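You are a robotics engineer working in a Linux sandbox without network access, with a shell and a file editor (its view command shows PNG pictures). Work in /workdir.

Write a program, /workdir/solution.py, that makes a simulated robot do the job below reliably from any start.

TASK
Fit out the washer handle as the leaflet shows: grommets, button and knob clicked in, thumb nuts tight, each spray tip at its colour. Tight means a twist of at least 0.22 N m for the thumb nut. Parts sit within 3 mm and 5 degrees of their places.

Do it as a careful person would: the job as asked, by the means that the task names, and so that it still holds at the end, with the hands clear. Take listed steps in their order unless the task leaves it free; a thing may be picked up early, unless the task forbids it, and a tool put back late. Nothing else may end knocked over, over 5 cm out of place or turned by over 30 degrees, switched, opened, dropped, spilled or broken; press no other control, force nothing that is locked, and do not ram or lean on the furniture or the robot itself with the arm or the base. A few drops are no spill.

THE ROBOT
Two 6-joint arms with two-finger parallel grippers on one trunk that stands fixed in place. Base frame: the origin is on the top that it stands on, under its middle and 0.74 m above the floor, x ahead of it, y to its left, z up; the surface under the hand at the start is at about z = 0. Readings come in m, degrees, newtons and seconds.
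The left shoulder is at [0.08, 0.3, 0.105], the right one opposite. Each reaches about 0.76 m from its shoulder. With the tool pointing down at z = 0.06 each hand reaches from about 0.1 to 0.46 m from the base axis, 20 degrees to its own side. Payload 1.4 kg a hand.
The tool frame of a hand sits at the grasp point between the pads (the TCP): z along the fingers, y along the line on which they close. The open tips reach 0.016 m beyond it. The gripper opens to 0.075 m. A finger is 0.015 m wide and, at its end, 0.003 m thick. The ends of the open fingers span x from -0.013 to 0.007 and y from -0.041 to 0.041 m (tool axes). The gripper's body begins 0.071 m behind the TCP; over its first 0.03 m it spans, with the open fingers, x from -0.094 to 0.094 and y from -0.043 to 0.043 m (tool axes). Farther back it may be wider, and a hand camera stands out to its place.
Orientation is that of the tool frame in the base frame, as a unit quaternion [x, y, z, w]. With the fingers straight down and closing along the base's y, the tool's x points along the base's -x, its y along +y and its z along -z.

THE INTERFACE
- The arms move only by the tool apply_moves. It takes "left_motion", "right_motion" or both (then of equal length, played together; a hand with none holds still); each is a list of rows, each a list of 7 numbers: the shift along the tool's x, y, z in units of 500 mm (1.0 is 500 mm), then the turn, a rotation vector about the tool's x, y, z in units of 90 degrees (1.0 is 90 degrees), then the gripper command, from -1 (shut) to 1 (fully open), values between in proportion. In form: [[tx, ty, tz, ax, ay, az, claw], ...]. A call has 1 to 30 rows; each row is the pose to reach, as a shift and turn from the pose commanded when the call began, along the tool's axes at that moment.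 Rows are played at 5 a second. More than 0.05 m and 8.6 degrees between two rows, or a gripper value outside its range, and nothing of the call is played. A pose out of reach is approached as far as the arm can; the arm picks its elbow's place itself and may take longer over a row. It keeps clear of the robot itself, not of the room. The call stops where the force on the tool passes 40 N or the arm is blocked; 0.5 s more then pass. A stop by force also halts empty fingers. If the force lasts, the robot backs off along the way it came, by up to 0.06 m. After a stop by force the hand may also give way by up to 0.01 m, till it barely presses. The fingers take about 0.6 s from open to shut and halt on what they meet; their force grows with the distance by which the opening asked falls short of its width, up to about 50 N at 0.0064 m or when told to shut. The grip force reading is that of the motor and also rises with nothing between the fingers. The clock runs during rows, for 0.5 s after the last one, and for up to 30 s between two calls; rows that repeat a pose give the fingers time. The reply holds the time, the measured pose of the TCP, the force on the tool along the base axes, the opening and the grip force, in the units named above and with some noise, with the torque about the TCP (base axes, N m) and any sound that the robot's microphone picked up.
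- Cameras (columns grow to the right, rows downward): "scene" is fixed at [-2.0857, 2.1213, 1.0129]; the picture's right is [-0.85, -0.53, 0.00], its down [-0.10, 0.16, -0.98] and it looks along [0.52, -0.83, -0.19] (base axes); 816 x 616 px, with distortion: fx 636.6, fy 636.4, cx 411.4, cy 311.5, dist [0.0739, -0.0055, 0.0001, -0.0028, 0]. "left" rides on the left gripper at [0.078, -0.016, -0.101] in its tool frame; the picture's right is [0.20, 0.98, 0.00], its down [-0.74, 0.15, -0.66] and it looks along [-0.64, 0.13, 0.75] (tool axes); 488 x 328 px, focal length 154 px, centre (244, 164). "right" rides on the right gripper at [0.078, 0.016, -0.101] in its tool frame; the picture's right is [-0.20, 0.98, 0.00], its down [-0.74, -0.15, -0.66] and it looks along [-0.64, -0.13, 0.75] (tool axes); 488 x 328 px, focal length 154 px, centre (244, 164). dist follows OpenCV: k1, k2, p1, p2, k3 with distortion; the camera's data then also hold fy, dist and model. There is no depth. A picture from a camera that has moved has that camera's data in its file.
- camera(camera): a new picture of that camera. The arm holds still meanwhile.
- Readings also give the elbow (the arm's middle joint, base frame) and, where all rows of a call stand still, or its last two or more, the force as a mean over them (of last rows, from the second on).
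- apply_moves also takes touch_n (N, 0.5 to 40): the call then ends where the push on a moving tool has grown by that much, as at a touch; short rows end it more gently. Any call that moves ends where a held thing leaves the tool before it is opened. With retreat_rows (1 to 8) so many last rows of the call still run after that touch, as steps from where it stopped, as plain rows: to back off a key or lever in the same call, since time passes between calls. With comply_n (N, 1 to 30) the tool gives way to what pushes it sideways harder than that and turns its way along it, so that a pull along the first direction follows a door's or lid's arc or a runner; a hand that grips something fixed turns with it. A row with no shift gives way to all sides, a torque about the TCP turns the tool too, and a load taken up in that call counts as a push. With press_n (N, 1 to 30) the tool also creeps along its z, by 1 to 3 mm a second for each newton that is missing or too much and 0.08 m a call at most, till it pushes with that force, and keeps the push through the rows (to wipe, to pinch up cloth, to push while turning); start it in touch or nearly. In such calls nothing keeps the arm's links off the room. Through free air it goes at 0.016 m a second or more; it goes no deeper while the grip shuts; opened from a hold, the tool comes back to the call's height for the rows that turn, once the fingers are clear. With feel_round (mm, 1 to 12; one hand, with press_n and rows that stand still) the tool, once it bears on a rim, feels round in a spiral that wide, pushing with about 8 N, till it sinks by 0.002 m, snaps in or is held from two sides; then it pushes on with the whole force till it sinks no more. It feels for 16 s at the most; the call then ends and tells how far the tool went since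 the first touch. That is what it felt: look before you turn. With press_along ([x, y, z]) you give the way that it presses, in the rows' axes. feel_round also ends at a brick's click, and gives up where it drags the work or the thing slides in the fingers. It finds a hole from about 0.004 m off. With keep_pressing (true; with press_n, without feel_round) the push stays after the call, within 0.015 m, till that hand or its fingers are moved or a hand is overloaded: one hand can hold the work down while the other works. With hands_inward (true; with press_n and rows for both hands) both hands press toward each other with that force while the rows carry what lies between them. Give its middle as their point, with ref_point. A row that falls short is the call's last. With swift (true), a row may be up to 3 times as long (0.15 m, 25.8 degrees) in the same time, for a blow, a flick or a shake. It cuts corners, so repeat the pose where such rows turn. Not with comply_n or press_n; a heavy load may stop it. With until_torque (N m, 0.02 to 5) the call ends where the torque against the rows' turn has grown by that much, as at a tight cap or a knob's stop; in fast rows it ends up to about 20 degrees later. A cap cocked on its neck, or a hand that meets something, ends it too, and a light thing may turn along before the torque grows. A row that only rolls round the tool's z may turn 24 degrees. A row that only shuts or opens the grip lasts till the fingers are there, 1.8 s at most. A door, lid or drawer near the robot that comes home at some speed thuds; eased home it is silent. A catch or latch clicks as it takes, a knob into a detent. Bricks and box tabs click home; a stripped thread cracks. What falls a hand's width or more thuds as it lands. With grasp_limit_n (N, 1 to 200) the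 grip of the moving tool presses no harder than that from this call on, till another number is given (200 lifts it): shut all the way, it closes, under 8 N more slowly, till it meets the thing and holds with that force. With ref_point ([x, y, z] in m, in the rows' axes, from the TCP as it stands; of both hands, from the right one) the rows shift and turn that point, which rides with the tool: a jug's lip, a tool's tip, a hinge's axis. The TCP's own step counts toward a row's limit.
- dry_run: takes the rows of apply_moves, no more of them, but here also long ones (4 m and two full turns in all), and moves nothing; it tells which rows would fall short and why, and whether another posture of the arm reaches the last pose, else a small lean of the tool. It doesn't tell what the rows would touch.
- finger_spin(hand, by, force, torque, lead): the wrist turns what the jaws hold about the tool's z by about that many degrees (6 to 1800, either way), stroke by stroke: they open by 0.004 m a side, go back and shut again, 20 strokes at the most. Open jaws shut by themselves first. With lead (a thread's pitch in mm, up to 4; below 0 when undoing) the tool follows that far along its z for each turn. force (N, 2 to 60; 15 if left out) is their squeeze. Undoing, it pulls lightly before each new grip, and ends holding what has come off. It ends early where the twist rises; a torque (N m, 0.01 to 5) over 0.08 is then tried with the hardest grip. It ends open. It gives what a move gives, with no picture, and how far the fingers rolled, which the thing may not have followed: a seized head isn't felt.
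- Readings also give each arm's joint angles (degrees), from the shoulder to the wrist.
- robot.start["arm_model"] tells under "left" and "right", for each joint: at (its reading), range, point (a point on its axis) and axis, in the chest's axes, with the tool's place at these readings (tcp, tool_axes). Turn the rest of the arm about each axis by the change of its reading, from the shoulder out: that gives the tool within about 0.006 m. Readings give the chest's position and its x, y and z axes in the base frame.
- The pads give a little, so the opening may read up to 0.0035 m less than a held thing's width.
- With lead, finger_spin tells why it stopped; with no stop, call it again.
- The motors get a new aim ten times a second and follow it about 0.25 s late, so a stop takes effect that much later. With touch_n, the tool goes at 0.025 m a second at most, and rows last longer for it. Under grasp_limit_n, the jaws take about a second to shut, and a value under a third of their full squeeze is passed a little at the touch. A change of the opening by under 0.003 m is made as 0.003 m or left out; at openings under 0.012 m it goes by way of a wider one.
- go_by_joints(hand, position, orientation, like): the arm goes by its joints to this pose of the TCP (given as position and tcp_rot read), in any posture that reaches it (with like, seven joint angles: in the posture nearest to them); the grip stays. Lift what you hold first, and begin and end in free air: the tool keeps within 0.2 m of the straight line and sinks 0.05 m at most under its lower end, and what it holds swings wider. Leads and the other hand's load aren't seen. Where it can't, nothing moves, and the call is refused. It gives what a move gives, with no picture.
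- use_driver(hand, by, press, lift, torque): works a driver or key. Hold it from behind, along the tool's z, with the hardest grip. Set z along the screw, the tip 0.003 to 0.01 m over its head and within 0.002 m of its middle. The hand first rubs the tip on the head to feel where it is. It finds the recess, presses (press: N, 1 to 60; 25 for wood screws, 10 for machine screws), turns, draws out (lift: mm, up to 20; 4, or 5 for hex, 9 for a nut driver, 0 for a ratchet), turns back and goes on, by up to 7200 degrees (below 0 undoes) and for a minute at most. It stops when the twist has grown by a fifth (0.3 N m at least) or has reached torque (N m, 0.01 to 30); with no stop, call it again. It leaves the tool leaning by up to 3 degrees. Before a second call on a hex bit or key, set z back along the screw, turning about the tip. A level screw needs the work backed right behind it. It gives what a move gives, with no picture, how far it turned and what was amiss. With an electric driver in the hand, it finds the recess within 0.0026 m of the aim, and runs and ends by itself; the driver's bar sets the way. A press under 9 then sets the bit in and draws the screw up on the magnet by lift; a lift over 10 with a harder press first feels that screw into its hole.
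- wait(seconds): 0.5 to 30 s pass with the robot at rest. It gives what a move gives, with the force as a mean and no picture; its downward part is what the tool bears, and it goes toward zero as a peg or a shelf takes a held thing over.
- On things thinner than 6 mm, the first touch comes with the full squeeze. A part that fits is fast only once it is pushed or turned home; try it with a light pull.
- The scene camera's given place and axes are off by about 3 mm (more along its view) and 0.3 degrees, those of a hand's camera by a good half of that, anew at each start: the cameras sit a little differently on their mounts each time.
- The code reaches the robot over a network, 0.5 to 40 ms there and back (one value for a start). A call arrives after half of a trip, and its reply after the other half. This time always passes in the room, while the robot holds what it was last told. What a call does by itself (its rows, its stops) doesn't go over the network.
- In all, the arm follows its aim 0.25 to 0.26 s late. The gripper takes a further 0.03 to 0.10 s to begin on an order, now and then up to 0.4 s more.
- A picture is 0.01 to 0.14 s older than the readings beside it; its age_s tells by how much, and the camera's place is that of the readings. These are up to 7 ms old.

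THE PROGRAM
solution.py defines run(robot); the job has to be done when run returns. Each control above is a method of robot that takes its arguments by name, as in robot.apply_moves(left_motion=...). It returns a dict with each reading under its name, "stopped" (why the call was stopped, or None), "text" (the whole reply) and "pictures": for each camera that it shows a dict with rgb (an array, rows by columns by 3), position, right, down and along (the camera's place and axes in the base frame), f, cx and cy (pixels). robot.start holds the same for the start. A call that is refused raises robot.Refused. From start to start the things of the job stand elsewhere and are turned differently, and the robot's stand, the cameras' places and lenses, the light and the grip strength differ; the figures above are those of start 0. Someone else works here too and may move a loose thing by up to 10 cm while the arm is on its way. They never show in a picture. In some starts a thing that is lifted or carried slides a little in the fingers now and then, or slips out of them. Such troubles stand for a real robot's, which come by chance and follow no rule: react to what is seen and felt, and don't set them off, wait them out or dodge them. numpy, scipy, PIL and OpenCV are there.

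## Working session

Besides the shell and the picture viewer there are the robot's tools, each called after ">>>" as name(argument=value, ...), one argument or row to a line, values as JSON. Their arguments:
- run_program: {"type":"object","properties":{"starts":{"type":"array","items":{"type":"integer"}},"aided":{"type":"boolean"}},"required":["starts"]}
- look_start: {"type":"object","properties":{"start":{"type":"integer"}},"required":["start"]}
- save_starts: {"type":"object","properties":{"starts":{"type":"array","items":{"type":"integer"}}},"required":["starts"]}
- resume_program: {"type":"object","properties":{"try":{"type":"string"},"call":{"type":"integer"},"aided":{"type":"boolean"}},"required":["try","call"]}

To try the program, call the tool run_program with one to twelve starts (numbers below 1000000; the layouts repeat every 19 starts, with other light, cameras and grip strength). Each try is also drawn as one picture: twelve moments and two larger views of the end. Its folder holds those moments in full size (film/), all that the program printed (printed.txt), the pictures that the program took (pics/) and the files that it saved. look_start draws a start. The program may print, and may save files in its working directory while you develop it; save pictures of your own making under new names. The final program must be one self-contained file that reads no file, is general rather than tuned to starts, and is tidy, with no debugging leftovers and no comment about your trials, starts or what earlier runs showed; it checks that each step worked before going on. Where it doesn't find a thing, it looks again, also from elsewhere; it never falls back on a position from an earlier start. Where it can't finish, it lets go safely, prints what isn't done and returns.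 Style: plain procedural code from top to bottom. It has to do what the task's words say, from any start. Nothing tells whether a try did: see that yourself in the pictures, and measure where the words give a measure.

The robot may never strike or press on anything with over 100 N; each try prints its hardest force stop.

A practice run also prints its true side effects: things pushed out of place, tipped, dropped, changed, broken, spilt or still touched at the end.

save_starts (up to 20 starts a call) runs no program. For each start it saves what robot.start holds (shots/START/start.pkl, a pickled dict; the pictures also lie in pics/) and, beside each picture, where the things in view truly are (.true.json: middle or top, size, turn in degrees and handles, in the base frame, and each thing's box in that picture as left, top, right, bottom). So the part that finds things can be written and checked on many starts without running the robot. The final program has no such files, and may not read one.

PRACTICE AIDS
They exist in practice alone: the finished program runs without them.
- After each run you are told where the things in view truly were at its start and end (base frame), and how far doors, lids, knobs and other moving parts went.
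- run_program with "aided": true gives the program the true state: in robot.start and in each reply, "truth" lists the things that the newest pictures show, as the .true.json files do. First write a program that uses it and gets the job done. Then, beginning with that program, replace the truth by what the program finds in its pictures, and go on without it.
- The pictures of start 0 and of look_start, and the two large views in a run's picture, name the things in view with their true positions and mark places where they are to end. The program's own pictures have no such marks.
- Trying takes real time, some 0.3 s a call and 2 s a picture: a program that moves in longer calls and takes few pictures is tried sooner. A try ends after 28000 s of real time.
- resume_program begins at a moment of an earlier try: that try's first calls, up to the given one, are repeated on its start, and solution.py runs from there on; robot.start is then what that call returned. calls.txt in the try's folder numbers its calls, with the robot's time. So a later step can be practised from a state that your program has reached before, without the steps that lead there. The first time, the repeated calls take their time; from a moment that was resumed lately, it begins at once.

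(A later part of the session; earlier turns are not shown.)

```bash
cd /workdir; cat src/p3_start.py src/p4_parts.py
```

```text
# ---------------------------------------------------------------- the hand's shape and the room round it

# A finger from its tip up: height in the tool frame, its far edge and its thickness.
FINGER = np.array([(0.016, -0.006, 0.003), (0.011, -0.011, 0.0036), (0.004, -0.017, 0.0048), (-0.004, -0.022, 0.006),
                   (-0.013, -0.028, 0.0075), (-0.026, -0.042, 0.013), (-0.04, -0.06, 0.019), (-0.05, -0.098, 0.024),
                   (-0.07, -0.098, 0.024)])
FINGER_NEAR, FINGER_END = 0.0075, 0.016
FINGER_OUTLINES = [(-1, [(0.0075, 0.0129, -0.0287), (0.0075, 0.0072, -0.0138), (0.0075, 0.0036, 0.0112)]),
                   (-1, [(0.0075, 0.0030, 0.0127), (0.0075, 0.0007, 0.0131)]),
                   (-1, [(0.0031, 0, 0.0154), (-0.0103, 0, 0.0115), (-0.0163, 0, 0.0046), (-0.0246, 0, -0.0121)]),
                   (1, [(-0.0178, 0, 0.0022), (-0.0064, 0, 0.0141), (0.0009, 0, 0.0165)]),
                   (1, [(0.0075, -0.0008, 0.0126), (0.0075, 0.0018, 0.0138)]),
                   (1, [(0.0075, 0.0033, 0.0109), (0.0075, 0.0059, -0.0112), (0.0075, 0.0101, -0.0232)])]
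# The room that the robot itself keeps free round its arms' feet, in the base frame.
ARM_FEET = [box(0.002, 0.118, y - 0.12, y + 0.12, 0, 0.057) for y in (-0.3, 0.3)]


def finger_edges(side, width):
    edges = []
    for sign, outline in FINGER_OUTLINES:
        points = ((np.array(outline) + [-0.0002, width / 2, -0.0005]) * [1, sign * side, 1])[::-side]
        edges += [segment(a, b, 0.003 if len(outline) > 2 else 0.0007) for a, b in zip(points, points[1:])]
    return with_contrast(np.vstack(edges), (-1, -1, -1))


def free_of_hand(arm, width):
    """Which pixels of the hand's camera look past the hand."""
    camera = Record(pose=camera_mount(arm), f=job.focal, centre=(np.array(job.picture_size[::-1]) - 1) / 2)
    pieces = [list(itertools.product((-0.094, 0.008), (-0.05, 0.05), (-0.066, -0.1))),
              list(itertools.product((-0.075, -0.012), (-0.034, 0.034), (-0.1, -0.13))),
              list(itertools.product((-0.098, 0.008), (-0.025, 0.025), (-0.056, -0.07)))]
    for sign, k in itertools.product((-1, 1), range(len(FINGER) - 1)):
        pieces.append([(x, sign * (width / 2 + y), z) for z, far, thick in FINGER[k:k + 2]
                       for x in (far, FINGER_NEAR) for y in (0, thick)])
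    hand = np.zeros(job.picture_size, np.uint8)
    for piece in pieces:
        cv2.fillConvexPoly(hand, cv2.convexHull(np.rint(project(camera, np.array(piece))[0]).astype(np.int32)), 1)
    hand[:1] = hand[-1:] = hand[:, :1] = hand[:, -1:] = 1
    return cv2.dilate(hand, np.ones((5, 5), np.uint8)) == 0


@functools.lru_cache(64)
def hand_balls(side, width):
    """Balls (x, y, z, radius) that cover the hand, in the tool frame."""
    balls = []
    for sign, (z, far, thick) in itertools.product((-1, 1), FINGER):
        for x in np.linspace(far, FINGER_NEAR, 2 + int((FINGER_NEAR - far) / (0.006 + thick))):
            balls += [(x, sign * (width / 2 + y), z, 0) for y in (0, thick)]
    balls += [(x, y, -0.078, 0.016) for x in (-0.08, -0.044, -0.008) for y in (-0.03, 0, 0.03)]
    balls += [(-0.044, 0, z, 0.036) for z in (-0.11, -0.14, -0.17, -0.2)]
    return np.array(balls + [(0.088, -0.018 * side, -0.11, 0.018), (0.04, -0.01 * side, -0.115, 0.01)])


def surroundings(arm, without=None):
    """The solids that an arm has to keep clear of."""
    other = job.right if arm is job.left else job.left
    solids = [BENCH] + FIXTURE + POSTS + BACKDROP + job.unexplored
    solids += placed([drum(0.05, 0, 0.1, x=0.06, y=0.3 * arm.side), drum(0.08, 0, 0.45, x=0.06, y=0.3 * other.side),
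                      drum(0.07, 0, 0.05), drum(0.04, 0, 0.9)], base_frame(arm.model))
    for part in job.parts:
        if part.pose is not None and part is not without and part is not arm.held:
            solids += placed(part.kind.solids, part.pose)
    return solids


def gap_of(balls, radii, solids, limit=0.05):
    """The least distance, up to a limit, from each row of balls to any of the solids."""
    gaps = np.full(balls.shape[:-1], limit)
    low, high = balls - (radii + limit)[..., None], balls + (radii + limit)[..., None]
    least, most = low.reshape(-1, 3).min(0, initial=9), high.reshape(-1, 3).max(0, initial=-9)
    for solid in solids:
        middle, half = (solid.low + solid.high) / 2, (solid.high - solid.low) / 2
        if solid.pose is not None:
            middle, half = apply(solid.pose, middle), np.abs(solid.pose[:3, :3]) @ half
        a, b = middle - half, middle + half
        if (a > most).any() or (b < least).any():
            continue
        near = (low[..., 2] < b[2]) & (low[..., 1] < b[1]) & (high[..., 1] > a[1])
        near &= (low[..., 0] < b[0]) & (high[..., 0] > a[0])
        if near.any():
            gaps[near] = np.minimum(gaps[near], distance_to(solid, balls[near]) - np.broadcast_to(radii, near.shape)[near])
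    return gaps.min(-1)


def spread_over(poses, points):
    return np.einsum("nij,pj->npi", poses[:, :3, :3], points[:, :3]) + poses[:, None, :3, 3]


def room(arm, poses, width, solids, load=None, limit=0.03, tips=0.0):
    """The room that the hand, its load and the arm's links have in each of the tool poses.

    The fingers' ends may come nearer to what lies under them, by the length given as tips.
    """
    hand = hand_balls(arm.side, width)
    if load is not None:
        hand = np.vstack([hand, np.c_[load, np.zeros(len(load))]])
    q = np.nan_to_num(rough_joints(arm, poses))
    outward, base = np.c_[np.cos(q[:, 0]), np.sin(q[:, 0]), 0 * q[:, 0]], base_frame(arm.model)
    shoulder = apply(base, [0.06, 0.3 * arm.side, 0.105] + 0.02 * outward)
    elbow = shoulder + UPPER_ARM * (np.sin(q[:, 1:2]) * outward @ base[:3, :3].T + np.cos(q[:, 1:2]) * UP)
    balls, upper = spread_over(poses, hand), unit(elbow - shoulder)[:, None]
    forearm = elbow[:, None] + np.linspace(0, 0.9, 7)[:, None] * (balls[:, len(hand_balls(1, 0)) - 3] - elbow)[:, None]
    along = np.clip(np.sum((balls - shoulder[:, None]) * upper, -1), 0, UPPER_ARM)
    own = (norm(balls - shoulder[:, None] - along[..., None] * upper) - hand[:, 3]).min(1) - 0.05
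    own = np.minimum(own, gap_of(balls, hand[:, 3], placed(ARM_FEET, base), 0.001))
    balls[..., 2] += tips * np.clip((hand[:, 2] + 0.03) / 0.03, 0, 1) * (np.arange(len(hand)) < len(hand_balls(1, 0)))
    gaps = gap_of(np.hstack([balls, forearm]), np.r_[hand[:, 3], [0.035] * 7], solids, limit)
    return np.minimum(gaps, np.where(own > 0, limit, own))


def load_of(arm):
    return None if arm.held is None else apply(arm.grip, arm.held.kind.skin)


# ---------------------------------------------------------------- going from place to place


def raised(q, rise, draw=0.0):
    """Joint angles with the wrist higher and drawn in, the tool leaning only where it has to."""
    x, _, z = rot_y(q[1]) @ [0, 0, UPPER_ARM] + rot_y(q[1] + q[2]) @ FOREARM + [-draw, 0, rise]
    a, b = UPPER_ARM, norm(FOREARM)
    x = min(x, np.sqrt(max(max(a + b - 0.012, np.hypot(x + draw, z - rise)) ** 2 - z * z, 0.01)))
    d = min(np.hypot(x, z), a + b - 1e-4)
    q1 = np.arctan2(x, z) - np.arccos((a * a + d * d - b * b) / (2 * a * d))
    q2 = np.pi - np.arccos((a * a + b * b - d * d) / (2 * a * b)) - np.arctan2(FOREARM[0], FOREARM[2])
    return np.clip([q[0], q1, q2, q[1] + q[2] + q[3] - q1 - q2, q[4], q[5]], JOINT_LOW, JOINT_HIGH)


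def poses_of(arm, path):
    return np.array([arm.fix @ true_chain(arm, q, 0.0)[2] for q in path])


def joint_line(arm, a, b):
    step = step_between(*poses_of(arm, [a, b]))
    count = int(max(norm(step[:3]) / 0.04, np.abs(b - a).max() / (7 * DEG), norm(step[3:]) / (7 * DEG))) + 1
    return [a + (b - a) * (k + 1) / count for k in range(count)]


def lifting(q, rise):
    return [raised(q, h) for h in (0.008, 0.018, 0.032, 0.055, 0.085, 0.12) if h < rise - 0.005] + [raised(q, rise)]


def travel(arm, goal, width=None, margin=0.02):
    """Go to a pose over whatever stands in the way: straight up, across and straight down."""
    end = joints_for(arm, goal)
    if joint_room(end) < -2 * DEG:
        return False
    end, solids, best = np.clip(end, JOINT_LOW, JOINT_HIGH), surroundings(arm), (-1.0, None)
    heights = [tool_pose(arm)[2, 3], goal[2, 3]]
    widest = arm.width if width is None else max(width, arm.width)
    for draw, height in itertools.product((0, 0.08), (0.0, 0.07, 0.09, 0.11, 0.13, 0.15, 0.18, 0.22)):
        up = [arm.q] + lifting(arm.q, max(height - heights[0], 0))
        down = lifting(end, max(height - heights[1], 0))[::-1] + [end]
        middle = raised((up[-1] + down[0]) / 2, 0, draw)
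        across = [up[-1]] + joint_line(arm, up[-1], middle) + joint_line(arm, middle, down[0])
        gap = room(arm, poses_of(arm, across), widest, solids, load_of(arm)).min()
        if gap > best[0] + 0.002:
            best = gap, up[1:], across[1:] + down[1:]
        if gap >= margin:
            break
    if best[0] < min(0.004, room(arm, poses_of(arm, [arm.q, end]), widest, solids).min() - 0.002):
        return False
    aims, count = with_friction(arm, best[1] + best[2]), len(best[1])
    if width is not None and count > 1:
        return play(arm, aims[:count]) and play(arm, aims[count:] + aims[-1:], width)
    return play(arm, aims + aims[-1:], width)


def park(arm):
    """Draw an arm back over its own side, where it is in nobody's way."""
    if not arm.parked:
        arm.parked = travel(arm, base_frame(arm.model) @ frame([0.24, 0.5 * arm.side, 0.17],
                                                               tool_axes(25 * DEG * arm.side, 12 * DEG)))


def use(arm):
    """Make way for an arm. Gives whether the other one is out of its way."""
    other = job.right if arm is job.left else job.left
    park(other)
    arm.parked = False
    return other.parked


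# ---------------------------------------------------------------- choosing where to look from


def view_poses(arm, targets, count, ranges):
    """Random reachable tool poses from which the camera has one of the targets in sight."""
    random, base = job.random, base_frame(arm.model)
    aims = targets[random.integers(len(targets), size=count)]
    bearing = aims - apply(base, [0.06, 0.3 * arm.side, 0])
    bearing = np.arctan2(bearing[:, 1], bearing[:, 0])
    angles = np.c_[bearing, random.uniform([-25, -20, -110], [25, 40, 110], (count, 3)) * DEG]
    axes = (Rotation.from_euler("ZY", angles[:, [0, 2]] * [1, -1]) * Rotation.from_euler("XZ", angles[:, [1, 3]] * [0.6, 1]))
    poses = np.tile(np.eye(4), (count, 1, 1))
    poses[:, :3, :3] = axes.as_matrix() @ FINGERS_DOWN
    rays = unit(np.c_[random.uniform([-0.9, -0.8], [0.9, -0.1], (count, 2)), np.ones(count)])
    sights = apply(arm.mount, rays * random.uniform(*ranges, (count, 1)))
    poses[:, :3, 3] = aims - np.einsum("nij,nj->ni", poses[:, :3, :3], sights)
    return poses[joint_room(rough_joints(arm, poses)) > 4 * DEG]


def sharpness(cameras, free, targets):
    """Pixels per millimetre with which each camera sees each target; zero where it doesn't."""
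    local = np.einsum("nji,ntj->nti", cameras[:, :3, :3], targets - cameras[:, None, :3, 3])
    depth = np.maximum(local[..., 2], 1e-3)
    pixels = local[..., :2] / depth[..., None] * job.focal + np.array(job.picture_size[::-1]) / 2
    roomy = Record(free=cv2.erode(free.astype(np.uint8), np.ones((25, 25), np.uint8)) > 0)
    return in_sight(roomy, pixels, depth) * job.focal / 1000 / np.sqrt(depth * norm(local))


def best_view(arms, targets, merit, ranges=(0.15, 0.3), count=1200):
    """The arm and the tool pose whose view of the targets has the most merit."""
    best = (0.0, None, None)
    for arm in arms:
        poses = view_poses(arm, targets, count, ranges)
        cameras = poses @ arm.mount
        quality = sharpness(cameras, free_of_hand(arm, arm.width), targets)
        solids, order = surroundings(arm), np.argsort(-merit(arm, poses, quality))
        for k in range(0, len(order), 40):
            batch = order[k:k + 40]
            clear = batch[room(arm, poses[batch], OPEN_WIDTH, solids, load_of(arm)) > 0.022][:8]
            for n in clear:
                quality[n, hidden(targets, cameras[n, :3, 3], FIXTURE)] = 0
            if len(clear):
                values = merit(arm, poses[clear], quality[clear]) * (1.0 if not arm.parked else 0.85)
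                if values.max() > best[0]:
                    best = values.max(), arm, poses[clear[values.argmax()]]
                break
    return best


def look_from(arm, pose):
    return look(arm) if pose is not None and use(arm) and travel(arm, pose) else None


# ---------------------------------------------------------------- getting ready


def go_unsighted(arm, position, axes):
    """Move high over the bench by the readings alone."""
    q = solve_joints(arm.side, frame(position, axes))
    if joint_room(q) > 0:
        play(arm, [raised(arm.q, max(0.15 - chain(arm.side, arm.q)[2][2, 3], 0)), q, q], 0.0)


def find_bearings(arm):
    """Find the panel with this arm's camera and calibrate the arm on it."""
    labels = np.array([[LABEL_X, y, PANEL_Z] for _, y in TIP_HOLES] + [[-0.09, y, PANEL_Z] for y in (-0.15, 0, 0.15)])
    other = job.right if arm is job.left else job.left
    for attempt in range(6):
        if other.sightings:
            arm.mean[:5] = arm.model[:5] = other.model[:5]
            _, _, pose = best_view([arm], labels, lambda a, poses, seen: np.minimum(seen, 0.7).sum(1), (0.22, 0.35))
            if pose is None or not use(arm) or not travel(arm, pose, 0.0):
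                continue
        else:
            x, y, heading = [(0.28, 0.15, -15), (0.24, 0.25, -10), (0.24, 0.05, -25)][attempt % 3]
            go_unsighted(arm, [x - 0.04 * (attempt // 3), y * arm.side, 0.15], tool_axes(heading * DEG * arm.side, 3 * DEG))
        if find_panel(arm):
            break
    else:
        return False
    set_grip(arm, OPEN_WIDTH)

    def novelty(arm, poses, seen):
        apart = norm(rough_joints(arm, poses)[:, None] - np.array([sighting[0] for sighting in arm.sightings])).min(1)
        return np.minimum(seen, 0.9).sum(1) * np.minimum(apart / (0.5 + 0.25 * len(arm.sightings)), 1)

    for _ in range(4):
        _, _, pose = best_view([arm], labels, novelty)
        view = look_from(arm, pose)
        if view:
            sight_fingers(view)
    recalibrate(arm)
    return True


def begin(robot):
    picture = robot.start["pictures"]["left"]
    job.robot, job.random, job.focal = robot, np.random.default_rng(0), picture["f"]
    job.picture_size, job.views, job.mapped, job.parts = picture["rgb"].shape[:2], [], [], make_parts()
    job.heard, job.unexplored = [], [box(-0.3, 0.3, -0.6, 0.6, 0, 0.095)]
    job.left, job.right = job.arms = make_arm("left", 1), make_arm("right", -1)
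    take_readings(robot.start)
    for arm in job.arms:
        anchor(arm)
        go_unsighted(arm, [0.24, 0.5 * arm.side, 0.17], tool_axes(25 * DEG * arm.side, 12 * DEG))
    job.right.parked = True
    return find_bearings(job.left) and find_bearings(job.right)


def survey(spots, need=1.3):
    """Look until every spot has been seen well enough. Gives the views."""
    lack, views = np.full(len(spots), need), []
    for _ in range(14):
        wanted = lack > 0.25
        if not wanted.any():
            break
        gain, arm, pose = best_view(job.arms, spots[wanted], lambda arm, poses, seen: np.minimum(
            np.minimum(seen, 0.8) * (seen > 0.42), lack[wanted]).sum(1), (0.2, 0.32))
        if gain < 0.012 * len(spots):
            break
        view = look_from(arm, pose)
        if view:
            if arm.width > 0.07 and len(arm.finger_sightings) < 8:
                sight_fingers(view)
            seen = sharpness(view.pose[None], view.free, spots)[0] * ~hidden(spots, view.pose[:3, 3], FIXTURE)
            lack -= np.minimum(seen, 0.8) * (seen > 0.42)
            views.append(view)
    return views


def spots_in(xs, ys):
    """A grid of places just over the bench, the board and the panel."""
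    spots = np.array([(x, y, 0.0) for x in np.arange(*xs, 0.03) for y in np.arange(*ys, 0.03)])
    spots[:, 2] = floor_under(spots) + 0.01
    return spots[gap_of(spots[:, None], np.zeros(1), BACKDROP) > 0]


def floor_under(points):
    """The height of the bench or the fixture under each point."""
    height = np.zeros(points.shape[:-1])
    for solid in FIXTURE:
        over = np.all((points[..., :2] > solid.low[:2]) & (points[..., :2] < solid.high[:2]), -1)
        height = np.where(over, np.maximum(height, solid.high[2]), height)
    return height
# ---------------------------------------------------------------- the parts' shapes

PAINTS = TIP_COLOURS + ["orange", "lime", "black", "grey", "brass", "steel", "hole", "other"]
RED, YELLOW, GREEN, WHITE, BLUE, ORANGE, LIME, BLACK, GREY, BRASS, STEEL, HOLE, OTHER = range(len(PAINTS))


def faced(edges, left, right, paints, sharp):
    """Edges with the normals and paints of the faces to their left and right, and whether they show as creases."""
    columns = [np.broadcast_to(column, (len(edges), np.shape(column)[-1])) for column in (left, right, paints, [sharp])]
    return np.hstack([edges] + columns)


def lathe(profile, lobes=0.0, sides=36):
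    """The edges of a turned body. The profile runs from bottom to top as (radius, height, paint above) in mm."""
    angles = np.arange(sides) * 2 * np.pi / sides
    rings = []
    for radius, height, _ in profile:
        radius = radius - lobes * (radius > 12) * (1 - np.cos(6 * angles)) / 2
        rings.append(np.c_[radius * np.cos(angles), radius * np.sin(angles), height + 0 * angles] / 1000)
    normals = [unit(cross(np.roll(a + b, -1, 0) - a - b, np.roll(b - a, -1, 0) + b - a) * 1e6)
               for a, b in zip(rings, rings[1:])]
    edges = []
    for k, (a, b) in enumerate(zip(rings, rings[1:])):
        paint = profile[k][2]
        for share in segment([0, 0, 0], [1, 0, 0], 0.0022 / norm(b - a)[0])[:, 0]:
            if abs(b - a)[0, 2] > 0.0012:
                edges.append(faced(np.c_[a + share * (b - a), unit(b - a)], np.roll(normals[k], 1, 0), normals[k],
                                   [paint, paint], 0))
        if k:
            chord = np.roll(a, -1, 0) - a
            ring = faced(np.c_[a + chord / 2, unit(chord)], normals[k], normals[k - 1], [paint, profile[k - 1][2]],
                         paint != profile[k - 1][2])
            edges.append(ring[::max(1, int(0.0022 / norm(chord).mean()))])
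    return np.vstack(edges)


def block_edges(blocks):
    """The edges of a body made of boxes, without those where two boxes join flush."""
    edges = []
    for n, block in enumerate(blocks):
        for k, i, j in itertools.product(range(3), (-1, 1), (-1, 1)):
            along, left, right = np.eye(3)[k], i * np.eye(3)[(k + 1) % 3], j * np.eye(3)[(k + 2) % 3]
            along, half = along * i * j, (block.high - block.low) / 2
            middle = block.low + half + (left + right) * half
            row = segment(middle - along * (half - 0.001), middle + along * (half - 0.001), 0.0035)
            outside = [row[:, :3] + 0.0005 * (a - b) for a, b in ((left, right), (right, left))]
            free = np.all([distance_to(other, points) > 0 for other in blocks for points in outside], 0)
            edges.append(faced(row[free], left, right, [block.paint] * 2, n < 2))
    return np.vstack(edges)


def make_kind(name, solids, edges, skin, turns):
    """A kind of part. Turns tells how often it repeats round its axis; zero for a round one."""
    volumes = [np.prod(solid.high - solid.low) for solid in solids]
    centre = np.average([(solid.low + solid.high) / 2 for solid in solids], 0, volumes)
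    faces, rests = ConvexHull(skin).equations, [UP]
    for face in faces:
        foot = centre - (face[:3] @ centre + face[3]) * face[:3]
        up = -face[:3] if turns == 1 else np.array([norm(face[:2]), 0, -face[2]])
        if (faces[:, :3] @ foot + faces[:, 3]).max() < 1e-6 and max(rest @ up for rest in rests) < np.cos(9 * DEG):
            rests.append(up)
    low, high = skin.min(0), skin.max(0)
    middle = (low + high) / 2 * ([1, 1, 1] if turns == 1 else UP)
    return Record(name=name, solids=solids, edges=edges, skin=skin, turns=turns, rests=rests, centre=centre,
                  middle=middle, height=high[2], radius=norm(skin - middle).max(), paint=solids[np.argmax(volumes)].paint)


def turned_kind(name, profile, lobes=0.0):
    steps = [(a, b) for a, b in zip(profile, profile[1:]) if b[1] - a[1] > 0.9]
    solids = [drum((a[0] + b[0] - lobes * (a[0] > 12)) / 2000, a[1] / 1000, b[1] / 1000, a[2]) for a, b in steps]
    skin = np.vstack([circle(0, 0, z / 1000, r / 1000, r * 5.2e-4)[:, :3] for r, z, paint in profile
                      if r > 2.9 and paint != HOLE])
    return make_kind(name, solids, lathe(profile, lobes), skin, 6 if lobes else 0)


def bracket_kind(name, paint, blocks):
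    """A plate with two holes, the one for the stud at its origin, and blocks (in mm) on its far end."""
    blocks = [box(*np.array(block) / 1000, paint) for block in [(-18, 64, -16, 16, 0, 7.8)] + blocks]
    edges = [block_edges(blocks)]
    for x in (0, PIN_X - STUD_X):
        edges.append(faced(circle(x, 0, blocks[0].high[2], 0.0035, 0.0018), UP, UP, [HOLE, paint], 1))
        edges.append(faced(circle(x, 0, 0, 0.0035, 0.0018), -UP, -UP, [paint, HOLE], 1))
    corners = [corner for block in blocks for corner in itertools.product(*zip(block.low, block.high))]
    return make_kind(name, blocks, np.vstack(edges), np.vstack([corners, edges[0][::5, :3]]), 1)


TIPS = [turned_kind(TIP_COLOURS[paint] + " spray tip", [
    (0, 0, BRASS), (4.6, 0, BRASS), (5.5, 1.5, BRASS), (5.5, 16, paint), (10.2, 16, paint), (10.3, 29, paint),
    (8.8, 34, paint), (2.8, 34, STEEL), (0, 34, STEEL)]) for paint in range(5)]
CLEANER = turned_kind("tip cleaner", [(0, 0, STEEL), (3, 0, STEEL), (3, 17.7, ORANGE), (7.4, 17.7, ORANGE),
                                      (7.4, 38, ORANGE), (5, 42, ORANGE), (0, 42, ORANGE)])
GROMMET = turned_kind("grommet", [(0, 0, HOLE), (6, 0, BLACK), (9.3, 0, BLACK), (9.4, 7.8, BLACK), (13.5, 7.8, BLACK),
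                                  (13.5, 15, BLACK), (6, 15, HOLE), (0, 15, HOLE)])
NUT = turned_kind("thumb nut", [(0, 0, HOLE), (3, 0, BLACK), (9.9, 0, BLACK), (9.9, 6, BLACK), (15.8, 6, BLACK),
                                (17, 7.5, BLACK), (17, 15.4, BLACK), (14.3, 18, BLACK), (0, 18, BLACK)], 2.7)
BUTTON = turned_kind("stop button", [(0, 0, BLACK), (9.8, 0, BLACK), (9.8, 10, BLACK), (13.4, 10, BLACK), (13.4, 18, BLACK),
                                     (10.8, 18, RED), (10.8, 21.5, RED), (5, 23.3, RED), (0, 23.3, RED)])
KNOB = turned_kind("soap knob", [(0, 0, HOLE), (3.3, 0, BLUE), (15, 0, BLUE), (14.9, 16, BLUE), (12.9, 18, BLUE),
                                 (0, 18, BLUE)])
HOOK = bracket_kind("hose hook", LIME, [(54.3, 64, -15.8, 15.8, 7.8, 55), (64, 84, -15.8, 15.8, 48, 55)])
HOLDER = bracket_kind("gun holder", GREY, [(52.2, 64, -21.5, 21.5, 7.8, 19), (53, 63, -21.3, -13.5, 19, 51.3),
                                           (53, 63, 13.5, 21.3, 19, 51.3)])


def outline(view, kind, pose, covers=()):
    """A part's edges as a camera would see them, with the paints to their left and right."""
    eye = apply(inverse(pose), view.pose[:3, 3])
    rays = unit(eye - kind.edges[:, :3])
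    facing = np.sum(kind.edges[:, 6:12].reshape(-1, 2, 3) * rays[:, None], -1)
    front = facing > 0
    keep = (front[:, 0] != front[:, 1]) | ((facing > 0.22).all(1) & (kind.edges[:, 14] > 0))
    edges, front, rays = kind.edges[keep], front[keep], rays[keep]
    beside = edges[:, :3] + unit(cross(rays, edges[:, 3:6])) * np.where(front[:, :1], -0.0007, 0.0007)
    nearest, behind = np.full(len(edges), np.inf), np.full(len(edges), OTHER)
    for solid in kind.solids:
        enter, leave = ray_spans(solid, beside, -rays, 0.0003)
        first = (leave > enter) & (enter < nearest)
        nearest, behind = np.where(first, enter, nearest), np.where(first, solid.paint, behind)
    paints = np.where(front, edges[:, 12:14], behind[:, None]).astype(int)
    points = apply(pose, edges[:, :3])
    keep = (nearest > -0.004) & ((paints[:, 0] != paints[:, 1]) | (edges[:, 14] > 0))
    keep &= norm(cross(rays, edges[:, 3:6])) > 0.3
    keep[keep] = ~hidden(points[keep], view.pose[:3, 3], covers, 0.0006)
    return edges[keep, :6], paints[keep]
```

```bash
cd /workdir; cat src/p5_find.py src/p6_plan.py
```

```text
# ---------------------------------------------------------------- telling paints apart

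# For each coloured paint: its hue and that hue's leeway in degrees, and the least saturation.
HUES = {RED: (27, 13, 0.55), YELLOW: (77, 14, 0.75), GREEN: (164, 17, 0.5), BLUE: (-106, 22, 0.35),
        ORANGE: (50, 10, 0.82), LIME: (122, 20, 0.5), BRASS: (82, 35, 0.25)}
# How much it tells against an edge that the same paint lies on its other side too.
DISTINCT = np.array([0.9, 0.9, 0.9, 0.0, 0.9, 0.7, 0.9, 0.5, 0.0, 0.5, 0.0, 0.0, 0.0], np.float32)
MAT_SPOTS = np.array([(x, y, BOARD_Z) for x in np.arange(-0.13, 0.17, 0.02) for y in np.arange(-0.42, 0.42, 0.02)
                      if abs(y) > 0.22])


def ramp(x, low, high):
    return np.clip((x - low) / (high - low), 0, 1)


def balance_colours(views):
    """Learn each camera's white from the grey mat."""
    for arm in job.arms:
        greys = []
        for view in [view for view in views if view.arm is arm]:
            pixels, depth = project(view, MAT_SPOTS)
            seen = in_sight(view, pixels, depth) & ~hidden(MAT_SPOTS, view.pose[:3, 3], FIXTURE)
            if seen.sum() > 30:
                greys.append(np.median(sample(view.image, pixels[seen][None])[0], 0))
        arm.white = np.median(greys, 0) if greys else np.full(3, 145.0)


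def paint_maps(view):
    """The picture in balanced colours, and one map for each paint of how like it each pixel is."""
    if view.maps is None:
        colours = (view.image / view.arm.white).astype(np.float32)
        r, g, b = cv2.split(colours + np.float32(0.03))
        light = (r + g + b) / 3
        saturation, hue = cv2.cartToPolar((r - g) / light, ((r + g) / 2 - b) / light)
        maps = np.ones((len(PAINTS), *light.shape), np.float32)
        for paint, (middle, leeway, least) in HUES.items():
            maps[paint] = ramp(np.abs(wrap(hue - middle * DEG)), 1.3 * leeway * DEG, 0.7 * leeway * DEG)
            maps[paint] *= ramp(saturation, 0.7 * least, 1.15 * least) * ramp(light, 0.08, 0.16)
        neutral = ramp(saturation, 0.22, 0.11)
        maps[BLACK] = ramp(light, 0.68, 0.42) * ramp(saturation * light, 0.125, 0.065)
        maps[HOLE] = ramp(light, 0.8, 0.35)
        maps[WHITE], maps[GREY] = neutral * ramp(light, 0.4, 0.7), neutral * ramp(light, 0.2, 0.4)
        maps[STEEL] = ramp(saturation, 0.9, 0.5)
        view.maps = colours, (maps * 255).astype(np.uint8).reshape(-1, light.shape[1])
        job.mapped.append(view)
        if len(job.mapped) > 30:
            job.mapped.pop(0).maps = None
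    return view.maps


def edge_merit(view, left, right, paints):
    """From 0 to 1, how much the pixels either side of edges (rows) look like the edges' paints."""
    colours, maps = paint_maps(view)
    inside, outside = sample(colours, left), sample(colours, right)
    level = (inside + outside) @ np.full(3, 1 / 6, np.float32) + 0.15
    darker = (outside - inside) @ np.full(3, 0.577, np.float32)
    contrast = np.where(paints[:, :1] == HOLE, darker, np.where(paints[:, 1:] == HOLE, -darker, norm(inside - outside)))
    merit = ramp(contrast / level, 0.04, 0.22)
    for here, there, paint, beside in ((left, right, *paints.T), (right, left, *paints.T[::-1])):
        offset = np.c_[0 * paint, paint * len(colours)][:, None].astype(np.float32)
        merit = merit * sample(maps, here + offset) / 255
        merit = merit * (1 - (DISTINCT[paint] * (beside == OTHER))[:, None] * sample(maps, there + offset) / 255)
    return merit


# ---------------------------------------------------------------- fitting a part's pose


def drawn(view, edges, pose):
    """The pixels, normals and depths of a part's edges."""
    pixels, depth = project(view, apply(pose, edges[:, :3]))
    along = unit(project(view, apply(pose, edges[:, :3] + 1e-4 * edges[:, 3:6]))[0] - pixels)
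    return pixels, along[:, ::-1] * [1, -1], depth


def trace(view, kind, pose, covers, reach):
    """Search across a part's edges, as far as the reach in metres."""
    edges, paints = outline(view, kind, pose, covers)
    pixels, normals, depth = drawn(view, edges, pose)
    keep = in_sight(view, pixels, depth)
    if keep.sum() < 6:
        return None
    edges, paints, pixels, normals = edges[keep], paints[keep], pixels[keep], normals[keep]
    scale = view.f / np.median(depth[keep])
    reach = np.ceil(np.clip(reach * scale, 1.5, 9))
    offsets = np.arange(-reach - 1, reach + 1.01, 0.5)
    grid = pixels[:, None] + offsets[:, None] * normals[:, None]
    profile = sample(view.image, grid, cv2.INTER_CUBIC)
    slope, grid, offsets = norm(profile[:, 2:] - profile[:, :-2]), grid[:, 2:-2], offsets[2:-2]
    apart = np.clip(0.0014 * scale, 1.1, 2.0) * normals[:, None]
    merit = edge_merit(view, grid + apart, grid - apart, paints)
    left, mid, right = slope[:, :-2], slope[:, 1:-1], slope[:, 2:]
    score = (mid >= left) & (mid >= right)
    score = score * np.sqrt(mid) * merit * np.exp(-(offsets / reach) ** 2 * 0.8)
    best = (np.arange(len(edges)), score.argmax(1))
    offset = offsets[best[1]] + 0.25 * (left - right)[best] / np.minimum((left - 2 * mid + right)[best], -1e-6)
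    return Record(points=edges[:, :3], pixels=pixels + normals * offset[:, None], normals=normals, reach=reach,
                  scale=scale, merit=merit[best] * (score[best] > 0), paints=paints,
                  worth=np.where(paints[:, 0] == paints[:, 1], 0.4, 1.0) * np.where((paints == HOLE).any(1), 1.5, 1.0))


def fit_part(views, kind, pose, spread, covers=FIXTURE, reaches=(0.004, 0.0025, 0.0015, 0.001)):
    """Fit a pose, known within the spread, to pictures. Gives it with its share of matching edges."""
    middle, count = frame(kind.middle), 6 + 3 * len(views)
    start = pose = pose @ middle
    loose = [(0.0006 if view.fitted else 0.0015) if len(views) > 1 else 1e-5 for view in views]
    prior, slips = np.diag(np.r_[spread, np.repeat(loose, 3)] ** -2.0), np.zeros((len(views), 3))
    for reach in reaches:
        traces = [trace(view, kind, shifted(pose, slip) @ inverse(middle), covers, reach) for view, slip in zip(views, slips)]
        for _ in range(2):
            H, g, hits, total = prior.copy(), prior @ np.r_[step_between(pose, start), -slips.ravel()], 0.0, 0.0
            for k, (view, found) in enumerate(zip(views, traces)):
                if found:
                    points = apply(pose, found.points - kind.middle)
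                    miss, gradient = edge_misses(view, points + slips[k], found.pixels, found.normals)
                    J = np.zeros((len(miss), count))
                    J[:, :3] = J[:, 6 + 3 * k:9 + 3 * k] = gradient
                    J[:, 3:6] = cross(points - pose[:3, 3], gradient)
                    weights = found.merit * found.worth / (1 + (miss / (0.33 * found.reach)) ** 2) / (0.4 * found.reach) ** 2
                    H, g = H + J.T @ (J * weights[:, None]), g + J.T @ (weights * miss)
                    close = np.exp(-(miss / (0.45 + 0.0005 * found.scale)) ** 2)
                    hits += np.sum(found.worth * ramp(found.merit, 0, 0.5) * close) * found.scale / 1000
                    total += found.worth.sum() * found.scale / 1000
            step = np.linalg.solve(H, g)
            pose, slips = nudged(pose, step[:6]), slips + step[6:].reshape(-1, 3)
    return Record(kind=kind, pose=pose @ inverse(middle), share=hits / (total + 3), rank=hits / (total + 3), seen=total,
                  doubt=np.linalg.inv(H)[:6, :6])


# ---------------------------------------------------------------- searching for parts

STANDING = np.r_[0.005, 0.005, 0.0008, 0.7 * DEG, 0.7 * DEG, 20 * DEG]
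LYING = np.r_[0.005, 0.005, 0.003, 15 * DEG, 15 * DEG, 20 * DEG]


def middle_of(part):
    return apply(part.pose, part.kind.middle)


def tilt_of(pose):
    return np.arccos(np.clip(pose[2, 2], -1, 1))


def drop_height(points):
    """How far sets of points have to rise, or to sink, to rest on the bench or the fixture."""
    return (floor_under(points) - points[..., 2]).max(-1)


def postures(kind, upright):
    """Turns of a part in which it may lie about."""
    leaning = [] if kind.turns == 1 else [np.array([np.sin(a), 0, np.cos(a)]) for a in np.array([25, 48, 135]) * DEG]
    for up in [UP] if upright else kind.rests[1:] + leaning:
        count = 24 if kind.turns == 1 else 12 if abs(up[2]) < 0.99 else 36 // kind.turns // 3 * 6 if kind.turns else 1
        for k in range(count if kind.turns != 6 or abs(up[2]) < 0.99 else 2):
            yield rot_z(2 * np.pi * k / count) @ aligning(up, UP)


def scan(views, kind, place, span, upright):
    """Try a part's outline in many poses round a place. Gives the best for each turn of it, best first."""
    pitch = 0.004 if kind.turns == 1 else 0.0025
    steps = np.arange(-np.ceil(span / pitch), np.ceil(span / pitch) + 1) * pitch
    shifts = np.array([(x, y, 0) for x in steps for y in steps if np.hypot(x, y) <= span + pitch / 2])
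    rack = norm(place[:2] - np.array(RACK_HOLES)).min() < span + 0.005 and kind in TIPS and upright
    results = []
    for axes in postures(kind, upright):
        pose = frame([*place[:2], 0], axes) @ frame(-kind.middle)
        if kind.turns == 1:
            shifts[:, 2] = floor_under(place + shifts) - apply(pose, kind.skin)[:, 2].min()
        else:
            shifts[:, 2] = drop_height(apply(pose, kind.skin[::2]) + shifts[:, None] * [1, 1, 0])
        if rack:
            shifts[norm((place + shifts)[:, None, :2] - np.array(RACK_HOLES)).min(1) < 0.004, 2] -= 0.016
        typical, sums, counts = np.median(shifts[:, 2]) * UP, np.zeros(len(shifts)), np.full(len(shifts), 6.0)
        for view in views:
            edges, paints = outline(view, kind, shifted(pose, typical))
            edges, paints = edges[::1 + len(edges) // 60], paints[::1 + len(edges) // 60]
            normals = drawn(view, edges, shifted(pose, typical))[1]
            pixels, depth = project(view, apply(pose, edges[:, :3])[:, None] + shifts)
            seen = in_sight(view, pixels, depth)
            apart = normals[:, None] * np.maximum(0.7 * pitch * view.f / np.maximum(depth[..., None], 0.03), 1.2)
            sums += np.sum(edge_merit(view, pixels + apart, pixels - apart, paints) * seen, 0)
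            counts += seen.sum(0)
        best = np.argmax(sums / counts)
        results.append((sums[best] / counts[best], shifted(pose, shifts[best])))
    return sorted(results, key=lambda result: -result[0])


def views_of(place, radius, views, count=3):
    """The pictures that show a place best, and from different sides."""
    points, ranked = place + radius * np.vstack([np.eye(3), -np.eye(3)[:2], [0, 0, 0]]) * [1, 1, 0.5], []
    for view in views:
        pixels, depth = project(view, points)
        seen = (in_sight(view, pixels, depth) & ~hidden(points, view.pose[:3, 3], FIXTURE)).mean()
        if seen > 0.45:
            ranked.append([seen ** 2 / np.sqrt(depth[-1] * norm(place - view.pose[:3, 3])), view])
    chosen = []
    while ranked and len(chosen) < count:
        chosen.append(ranked.pop(int(np.argmax([value for value, _ in ranked])))[1])
        for entry in ranked:
            entry[0] *= min(1, 0.5 + norm(unit(entry[1].pose[:3, 3] - place) - unit(chosen[-1].pose[:3, 3] - place)))
    return chosen


def identify(views, kinds, place, span, covers, enough=0.72):
    """The kind and pose that explain best what lies near a place."""
    fits = []
    for upright, kind in itertools.product((True, False), kinds):
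        near = views_of(place, kind.radius, views)
        if not near or not upright and any(fit.share > enough for fit in fits):
            continue
        guesses = scan(near, kind, place, span + 0.015 * (kind.turns == 1), upright)[:2 if upright else 5]
        for pose in [pose for rough, pose in guesses if rough > 0.13]:
            flat = abs(pose[2, 2]) > 0.999
            fits.append(fit_part(near, kind, pose, STANDING if flat else LYING, covers))
            fits[-1].rank += 0.05 * flat + 0.02 * upright
            if flat and 0.2 < fits[-1].share < 0.85:
                fits.append(fit_part(near, kind, fits[-1].pose, LYING * [1, 1, 2, 1, 1, 1], covers,
                                     (0.006, 0.005, 0.004, 0.0025, 0.0015, 0.001)))
    best = max(fits, key=lambda fit: fit.rank, default=None)
    if best and best.kind is KNOB:
        best.pose = knob_way_up(views_of(place, KNOB.radius, views), best.pose, covers)
    return best


def knob_way_up(views, pose, covers):
    """Only its hole tells the knob's ends apart."""
    poses, holes = [pose, pose @ frame(2 * KNOB.middle, rot_x(np.pi))], [[], []]
    for view, k in itertools.product(views, (0, 1)):
        found = trace(view, KNOB, poses[k], covers, 0.0015)
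        holes[k] += list(found.merit[(found.paints == HOLE).any(1)]) if found else []
    seen = [np.sum(np.array(merits) - 0.45) for merits in holes]
    return poses[int(seen[1] > seen[0])]


def oddness(view):
    """Where grey and white pixels differ from their like nearby, as they don't on the bare mat."""
    colours, maps = paint_maps(view)
    grey = cv2.erode(np.split(maps, len(PAINTS))[GREY], np.ones((3, 3), np.uint8)).astype(np.float32) / 255
    light = np.log(cv2.GaussianBlur(colours.mean(2), (0, 0), 0.7) + 0.1)
    weight, first, second = [cv2.GaussianBlur(grey * light ** k, (0, 0), 3) for k in range(3)]
    return ramp(np.sqrt(np.maximum(second * weight - first ** 2, 0)) / (weight + 0.15), 0.02, 0.08)


def darkness(view):
    """Where a picture is darker than round about, as black parts are on the dark panel."""
    light = view.image.mean(2).astype(np.uint8)
    return ramp(cv2.GaussianBlur(light, (0, 0), 1.5) / (cv2.medianBlur(light, 61) + np.float32(1)), 0.92, 0.72)


def places_of(paint, views, spots, known):
    """Where the pictures agree that something of a paint lies, likeliest first."""
    votes, weights = np.zeros(len(spots)), np.full(len(spots), 0.25)
    for view in views:
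        eye, (pixels, depth) = view.pose[:3, 3], project(view, spots)
        seen = np.flatnonzero(in_sight(view, pixels, depth) & (norm(spots - eye) < 0.45))
        seen = seen[~hidden(spots[seen], eye, FIXTURE + known, -0.001)]
        if len(seen):
            like = cv2.GaussianBlur(np.split(paint_maps(view)[1], len(PAINTS))[paint], (0, 0), 2.0)
            like = sample(like, pixels[seen][:, None])[:, 0] / 255
            if paint in (WHITE, GREY):
                behind = eye + (spots[seen] - eye) * ((eye[2] - BOARD_Z) / (eye[2] - spots[seen, 2]))[:, None]
                on_mat = distance_to(BOARD, behind) < 0.004
                like = np.where(on_mat, sample(oddness(view), pixels[seen][:, None])[:, 0], like)
            if paint == BLACK:
                behind = eye + (spots[seen] - eye) * ((eye[2] - PANEL_Z) / (eye[2] - spots[seen, 2]))[:, None]
                like *= np.where(distance_to(PANEL, behind) < 0.002, sample(darkness(view), pixels[seen][:, None])[:, 0], 1)
            weight = np.minimum(0.2 / norm(spots[seen] - eye), 1.5) ** 2
            votes[seen] += weight * like
            weights[seen] += weight
    votes, places = votes / weights, []
    while votes.max() > 0.3 and len(places) < 24:
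        near = norm(spots[:, :2] - spots[votes.argmax(), :2]) < 0.014
        places.append(np.average(spots[near], 0, votes[near] ** 4))
        votes[norm(spots[:, :2] - places[-1][:2]) < 0.02] = 0
    return places


def solids_of(parts):
    return [solid for part in parts for solid in placed(part.kind.solids, part.pose)]


def others_of(part):
    return solids_of([other for other in job.parts if other.pose is not None and other is not part])


def overlaps(fit, others):
    return gap_of(apply(fit.pose, fit.kind.centre)[None], np.zeros(1), solids_of(others)) < 0.003 or any(
        norm(middle_of(fit) - middle_of(other)) < 0.012 for other in others)


def find_parts(views, regions):
    """Search pictures for the missing parts within some regions."""
    spots = np.array([(x, y, z) for region in regions for x in np.arange(*region[:2], 0.006)
                      for y in np.arange(*region[2:], 0.006) for z in (0.009, 0.024)])
    spots[:, 2] += floor_under(spots)
    spots = spots[gap_of(spots[:, None], np.zeros(1), BACKDROP) > 0]
    wanted = [part for part in job.parts if part is not job.left.held and part is not job.right.held]
    for paint in (LIME, RED, BLUE, YELLOW, GREEN, ORANGE, BLACK, GREY, WHITE):
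        kinds = [part.kind for part in wanted if part.pose is None
                 and (part.kind.paint == paint or part.kind is BUTTON and paint == RED)]
        known = [part for part in job.parts if part.pose is not None]
        covers, fits = solids_of(known), []
        for place in places_of(paint, views, spots, covers) if kinds else []:
            sure = [fit for fit in fits if fit.share > 0.66]
            if len(sure) >= len(kinds):
                break
            if gap_of(place[None], np.zeros(1), solids_of(sure)) > 0.01:
                fit = identify(views, list({kind.name: kind for kind in kinds}.values()), place, 0.009, FIXTURE + covers)
                fits += [fit] if fit and fit.share > 0.4 and not overlaps(fit, known + sure) else []
        for fit in sorted(fits, key=lambda fit: -fit.rank):
            part = next((part for part in wanted if part.kind is fit.kind and part.pose is None), None)
            if part and not overlaps(fit, known):
                part.pose, part.last = fit.pose, None
                part.sure = fit.share > 0.62 and tilt_of(fit.pose) < 3 * DEG and fit.kind is not KNOB
                known.append(part)
# ---------------------------------------------------------------- ways to hold a part

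# Where each kind may be gripped, in mm: the point, the line of closing, the width, the depth on the pads and a cost.
X, Y = (1, 0, 0), (0, 1, 0)
PLATE_HOLDS = [((x, 0, 4.5), Y, 32, 3, 1.0) for x in (-10, 15)]
HOLDS = {GROMMET.name: [((0, 0, 11.5), Y, 27, 3.5, 0)], NUT.name: [((0, 0, 11.5), Y, 29.6, 5.5, 0)],
         BUTTON.name: [((0, 0, 14), Y, 27, 3.5, 0)], KNOB.name: [((0, 0, 9), Y, 30, 6, 0)],
         CLEANER.name: [((0, 0, 29), Y, 15, 7, 0)],
         **{tip.name: [((0, 0, 24.5), Y, 20.6, 6, 0), ((0, 0, 8), Y, 11, 3.5, 1)] for tip in TIPS},
         HOOK.name: [((59, 0, 40), Y, 31.6, 12, 0), ((69, 8, 51.5), X, 30, 5, 1), ((69, -8, 51.5), X, 30, 5, 1)]
         + PLATE_HOLDS,
         HOLDER.name: [((58, 0, 36), Y, 42.6, 12, 0), ((58, 17.4, 42), X, 10, 3.5, 1), ((58, -17.4, 42), X, 10, 3.5, 1)]
         + PLATE_HOLDS}
SPARE_WIDTH = 0.011
SLIM = TIPS + [CLEANER]


def grips_of(kind):
    """All poses in the tool frame in which a part can sit between the pads, with their widths and costs."""
    if not hasattr(kind, "grips"):
        grips = []
        for point, closing, width, depth, cost in HOLDS[kind.name]:
            depths = [(depth, 0.0)] + [(2.5, 0.6)] * (3.5 < depth < 10)
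            for sign, angle, (depth, extra) in itertools.product((1, -1)[:1 + (kind.turns == 1)], range(0, 360, 8), depths):
                y = sign * np.array(closing, float)
                z = turn(y * angle * DEG) @ -UP
                axes = np.c_[cross(y, z), y, z]
                tool = frame(np.array(point) / 1000 - axes @ [0.001, 0, FINGER_END - depth / 1000], axes)
                hand = hand_balls(1, width / 1000 + 0.002)
                if gap_of(apply(tool, hand[:, :3]), hand[:, 3], kind.solids) > -0.0004:
                    grips.append((inverse(tool), width / 1000, cost + extra))
        kind.grips, kind.widths, kind.grip_costs = map(np.array, zip(*grips))
    return kind.grips


def spun(pose, count):
    """A pose turned round the part's own axis in so many even steps."""
    return np.array([pose @ frame([0, 0, 0], rot_z(2 * np.pi * k / count)) for k in range(count)])


def tool_costs(arm, tools, widths, solids, strict):
    """How awkward each tool pose is to work in; infinite where it is out of reach or lacks room."""
    costs = np.full(len(tools), np.inf)
    lean, slant = np.arccos(np.clip(-tools[:, 2, 2], -1, 1)), np.abs(tools[:, 2, 1])
    ok = np.flatnonzero((lean < 65 * DEG) & (slant < 0.45))
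    q = rough_joints(arm, tools[ok])
    spare = np.minimum(joint_room(q), joint_room(rough_joints(arm, shifted_up(tools[ok], 0.035))) + 2 * DEG)
    able = spare > (5 if strict else 0.5) * DEG
    ok, q, spare = ok[able], q[able], spare[able]
    costs[ok] = ((lean[ok] / (32 * DEG)) ** 2 + (slant[ok] / 0.25) ** 2 + 4 * DEG / spare + (q[:, 4] / (45 * DEG)) ** 2
                 + (q[:, 5] / (130 * DEG)) ** 2 + ramp(q[:, 2], -25 * DEG, -65 * DEG) ** 2 * 3)
    for failed in arm.failures:
        alike = (norm(tools[ok, :3, 3] - failed[:3, 3]) < 0.025) & (np.sum(tools[ok, :3, :3] * failed[:3, :3], (1, 2)) > 2.88)
        costs[ok] += 2 * alike
    for width in np.unique(widths[ok]):
        some = ok[widths[ok] == width]
        gaps = room(arm, tools[some], width + SPARE_WIDTH, solids, limit=0.012, tips=0.004)
        costs[some] += np.where(gaps > (0.002 if strict else -0.002), (0.004 / np.maximum(gaps, 0.0015)) ** 2, np.inf)
    return costs


def shifted_up(poses, rise):
    return poses + rise * np.outer([0, 0, 1, 0], [0, 0, 0, 1])


def reach_table(arm, part, poses, strict=True):
    """The tool poses and costs for each pose of a part (rows) and each grip on it (columns), or the grip it is held in."""
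    if arm.held is part:
        grips, widths = arm.grip[None], np.array([round(arm.width, 3)])
    else:
        grips, widths = grips_of(part.kind), part.kind.widths
    tools = poses[:, None] @ np.linalg.inv(grips)[None]
    costs = tool_costs(arm, tools.reshape(-1, 4, 4), np.tile(widths, len(poses)), surroundings(arm, part), strict)
    return tools, costs.reshape(tools.shape[:2])


def pick_poses(kind, pose):
    """A part's pose in all the turns round its axis that look the same."""
    return spun(pose, kind.turns) if kind.turns else spun(frame(pose[:3, 3], levelled(pose[:3, :3])), 24)


def levelled(axes):
    """Axes turned round their own z until their y is level."""
    return axes @ rot_z(np.arctan2(axes[2, 1], axes[2, 0]) if abs(axes[2, 2]) < 0.995 else 0)


def seat_poses(part):
    return spun(part.seat, 1 if part.kind.turns == 1 else 36)


def seat_costs(arm, part, strict=True):
    """The costs of fitting a part in each turn of its seat, where a leaning tool counts double."""
    tools, costs = reach_table(arm, part, shifted_up(seat_poses(part), 0.002), strict)
    return costs + (np.arccos(np.clip(-tools[..., 2, 2], -1, 1)) / (32 * DEG)) ** 2


def stations(part):
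    """Free flat places to set a part down at: one handy for each arm and one for both."""
    spots = np.array([(x, y, 0.0) for x in np.arange(-0.2, 0.15, 0.012) for y in np.arange(-0.42, 0.43, 0.012)])
    rim = circle(0, 0, 0, part.kind.radius + 0.012, 0.008)[:, :3]
    floors = floor_under(spots[:, None] + rim)
    spots[:, 2] = floor_under(spots)
    spots = spots[(floors == spots[:, 2:]).all(1) & (spots[:, 2] < BOARD_Z + 0.001)]
    solids = [solid for solid in surroundings(job.left, part) if solid is not BENCH and solid is not BOARD]
    gaps = gap_of((spots + 0.02 * UP)[:, None], np.zeros(1), solids, 0.12) - part.kind.radius
    far = [np.abs(norm(spots - apply(base_frame(arm.model), [0.06, 0.3 * arm.side, 0])) - 0.35) for arm in job.arms]
    crowding = np.where(gaps > 0.022, np.maximum(0.07 - gaps, 0) * 3, np.inf) + 0.03 * (spots[:, 2] < BOARD_Z)
    return [spots[k] for k in {np.argmin(way + crowding) for way in (*far, np.maximum(*far))}]


def landing(kind, tilt):
    """The tilt, in whole degrees, in which a turned part comes to rest if it is let go at another."""
    angles = np.arange(181) * DEG
    heights = -((kind.skin - kind.centre) @ [np.sin(angles), 0 * angles, np.cos(angles)]).min(0)
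    tilt = int(np.clip(tilt, 0, 180))
    for _ in range(60):
        first = max(tilt - 4, 0)
        tilt = first + int(heights[first:tilt + 5].argmin())
    return tilt


def releases(kind, pose):
    """The ways up in which a part may be let go, each with the way up in which it then comes to rest."""
    if kind.turns == 1:
        return [(up, up) for up in kind.rests if up[2] == 1 or abs(up[2]) < 0.55 and tilt_of(pose) > 100 * DEG]
    pairs = {(tilt, landing(kind, tilt)) for tilt in range(0, 181, 12)
             if abs(landing(kind, tilt + 9) - landing(kind, tilt - 9)) < 25}
    pairs |= {(rest, rest) for _, rest in pairs}
    return [[rot_y(tilt * DEG) @ UP for tilt in pair] for pair in sorted(pairs) if pair[1] > 0 or kind not in SLIM]


def standing_at(kind, spot, axes):
    pose = frame(spot, axes) @ frame(-kind.middle)
    return shifted(pose, (spot[2] - apply(pose, kind.skin)[:, 2].min()) * UP)


def stopovers(part, origin):
    """Poses in which a part may be let go on its way. Those that end in the same rest have the same state."""
    kind, options = part.kind, []
    for (n, spot), (up, rest), yaw in itertools.product(enumerate(stations(part)), releases(kind, origin), range(0, 360, 30)):
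        pose, end = [standing_at(kind, spot, rot_z(yaw * DEG) @ aligning(way, UP)) for way in (up, rest)]
        options.append(Record(pose=pose, rest=end, depth=0.0, cost=(norm(up - rest) / 0.55) ** 2,
                              state=(n, *rest.round(2), yaw * (kind.turns == 1 or abs(rest[2]) < 0.99))))
    for n, hole in enumerate(RACK_HOLES if kind in SLIM else []):
        depth = kind.solids[-2 if kind in TIPS else 1].low[2]
        pose = frame([*hole, RACK_Z - depth])
        if gap_of(apply(pose, kind.middle)[None], np.zeros(1), others_of(part)) > 0.02:
            options += [Record(pose=T, rest=T, depth=depth, cost=0.0, state=("rack", n)) for T in spun(pose, 12)]
    return options


def turns_at(kind, pose):
    """The turns of a part round its axis that a grip planned for a stopover can have."""
    return spun(pose, 1 if kind.turns == 1 else 2)


def plan_move(part, strict=True):
    """The cheapest way to bring a part to its seat. Gives the first leg: arm, grip, tool pose and where to."""
    kind = part.kind
    picks = [reach_table(arm, part, pick_poses(kind, part.pose), strict) for arm in job.arms]
    starts = np.array([costs.min(0) + kind.grip_costs + 0.2 * arm.parked for arm, (_, costs) in zip(job.arms, picks)])
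    seats = np.array([seat_costs(arm, part, strict).min(0) for arm in job.arms])
    totals, chosen = starts + seats, []
    options = stopovers(part, part.pose) if totals.min() > 5.5 and np.isfinite(starts.min()) else []
    if options:
        poses = np.array([turns_at(kind, option.pose) for option in options])
        tables = np.array([reach_table(arm, part, poses.reshape(-1, 4, 4))[1].reshape(*poses.shape[:2], -1).min(1)
                           for arm in job.arms])
        costs, names = np.array([option.cost for option in options]), [option.state for option in options]
        states, ends = np.array([names.index(name) for name in names]), seats
        for _ in range(3):
            onward = np.full(len(options), np.inf)
            np.minimum.at(onward, states, np.where(costs < 1e-6, (tables + kind.grip_costs + ends[:, None]).min((0, 2)), np.inf))
            legs = tables + (onward[states] + costs + 3)[:, None]
            ends = np.minimum(seats, legs.min(1))
        legs = legs + starts[:, None]
        if legs.min() < totals.min():
            best = np.unravel_index(legs.argmin(), legs.shape)[1]
            totals, chosen = legs[:, best], [option for option in options if option.state == options[best].state]
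    if not np.isfinite(totals.min()):
        return plan_move(part, False) if strict else None
    side, grip = np.unravel_index(totals.argmin(), totals.shape)
    tools, costs = picks[side]
    return Record(arm=job.arms[side], tool=tools[costs[:, grip].argmin(), grip], grip=kind.grips[grip],
                  width=kind.widths[grip], stopovers=chosen, cost=totals.min() + 10 * (not strict))


def make_parts():
    """The parts in the leaflet's order, each with its seat."""
    seats = [(GROMMET, hole, -0.0078) for hole in TIP_HOLES]
    seats += [(BUTTON, BUTTON_HOLE, -0.01), (KNOB, SPINDLE, 0.0), (HOOK, (STUD_X, STUD_Y), 0.0),
              (HOLDER, (STUD_X, -STUD_Y), 0.0), (NUT, (STUD_X, STUD_Y), 0.0078), (NUT, (STUD_X, -STUD_Y), 0.0078)]
    seats += [(tip, hole, 0.0072 - 0.016) for tip, hole in zip(TIPS, TIP_HOLES)] + [(CLEANER, CLEANER_HOLE, -0.0177)]
    return [Record(kind=kind, seat=frame([*place, PANEL_Z + height]), pose=None, last=None, origin=None,
                   sure=False, pushed=False, fitted=False)
            for kind, place, height in seats]
```

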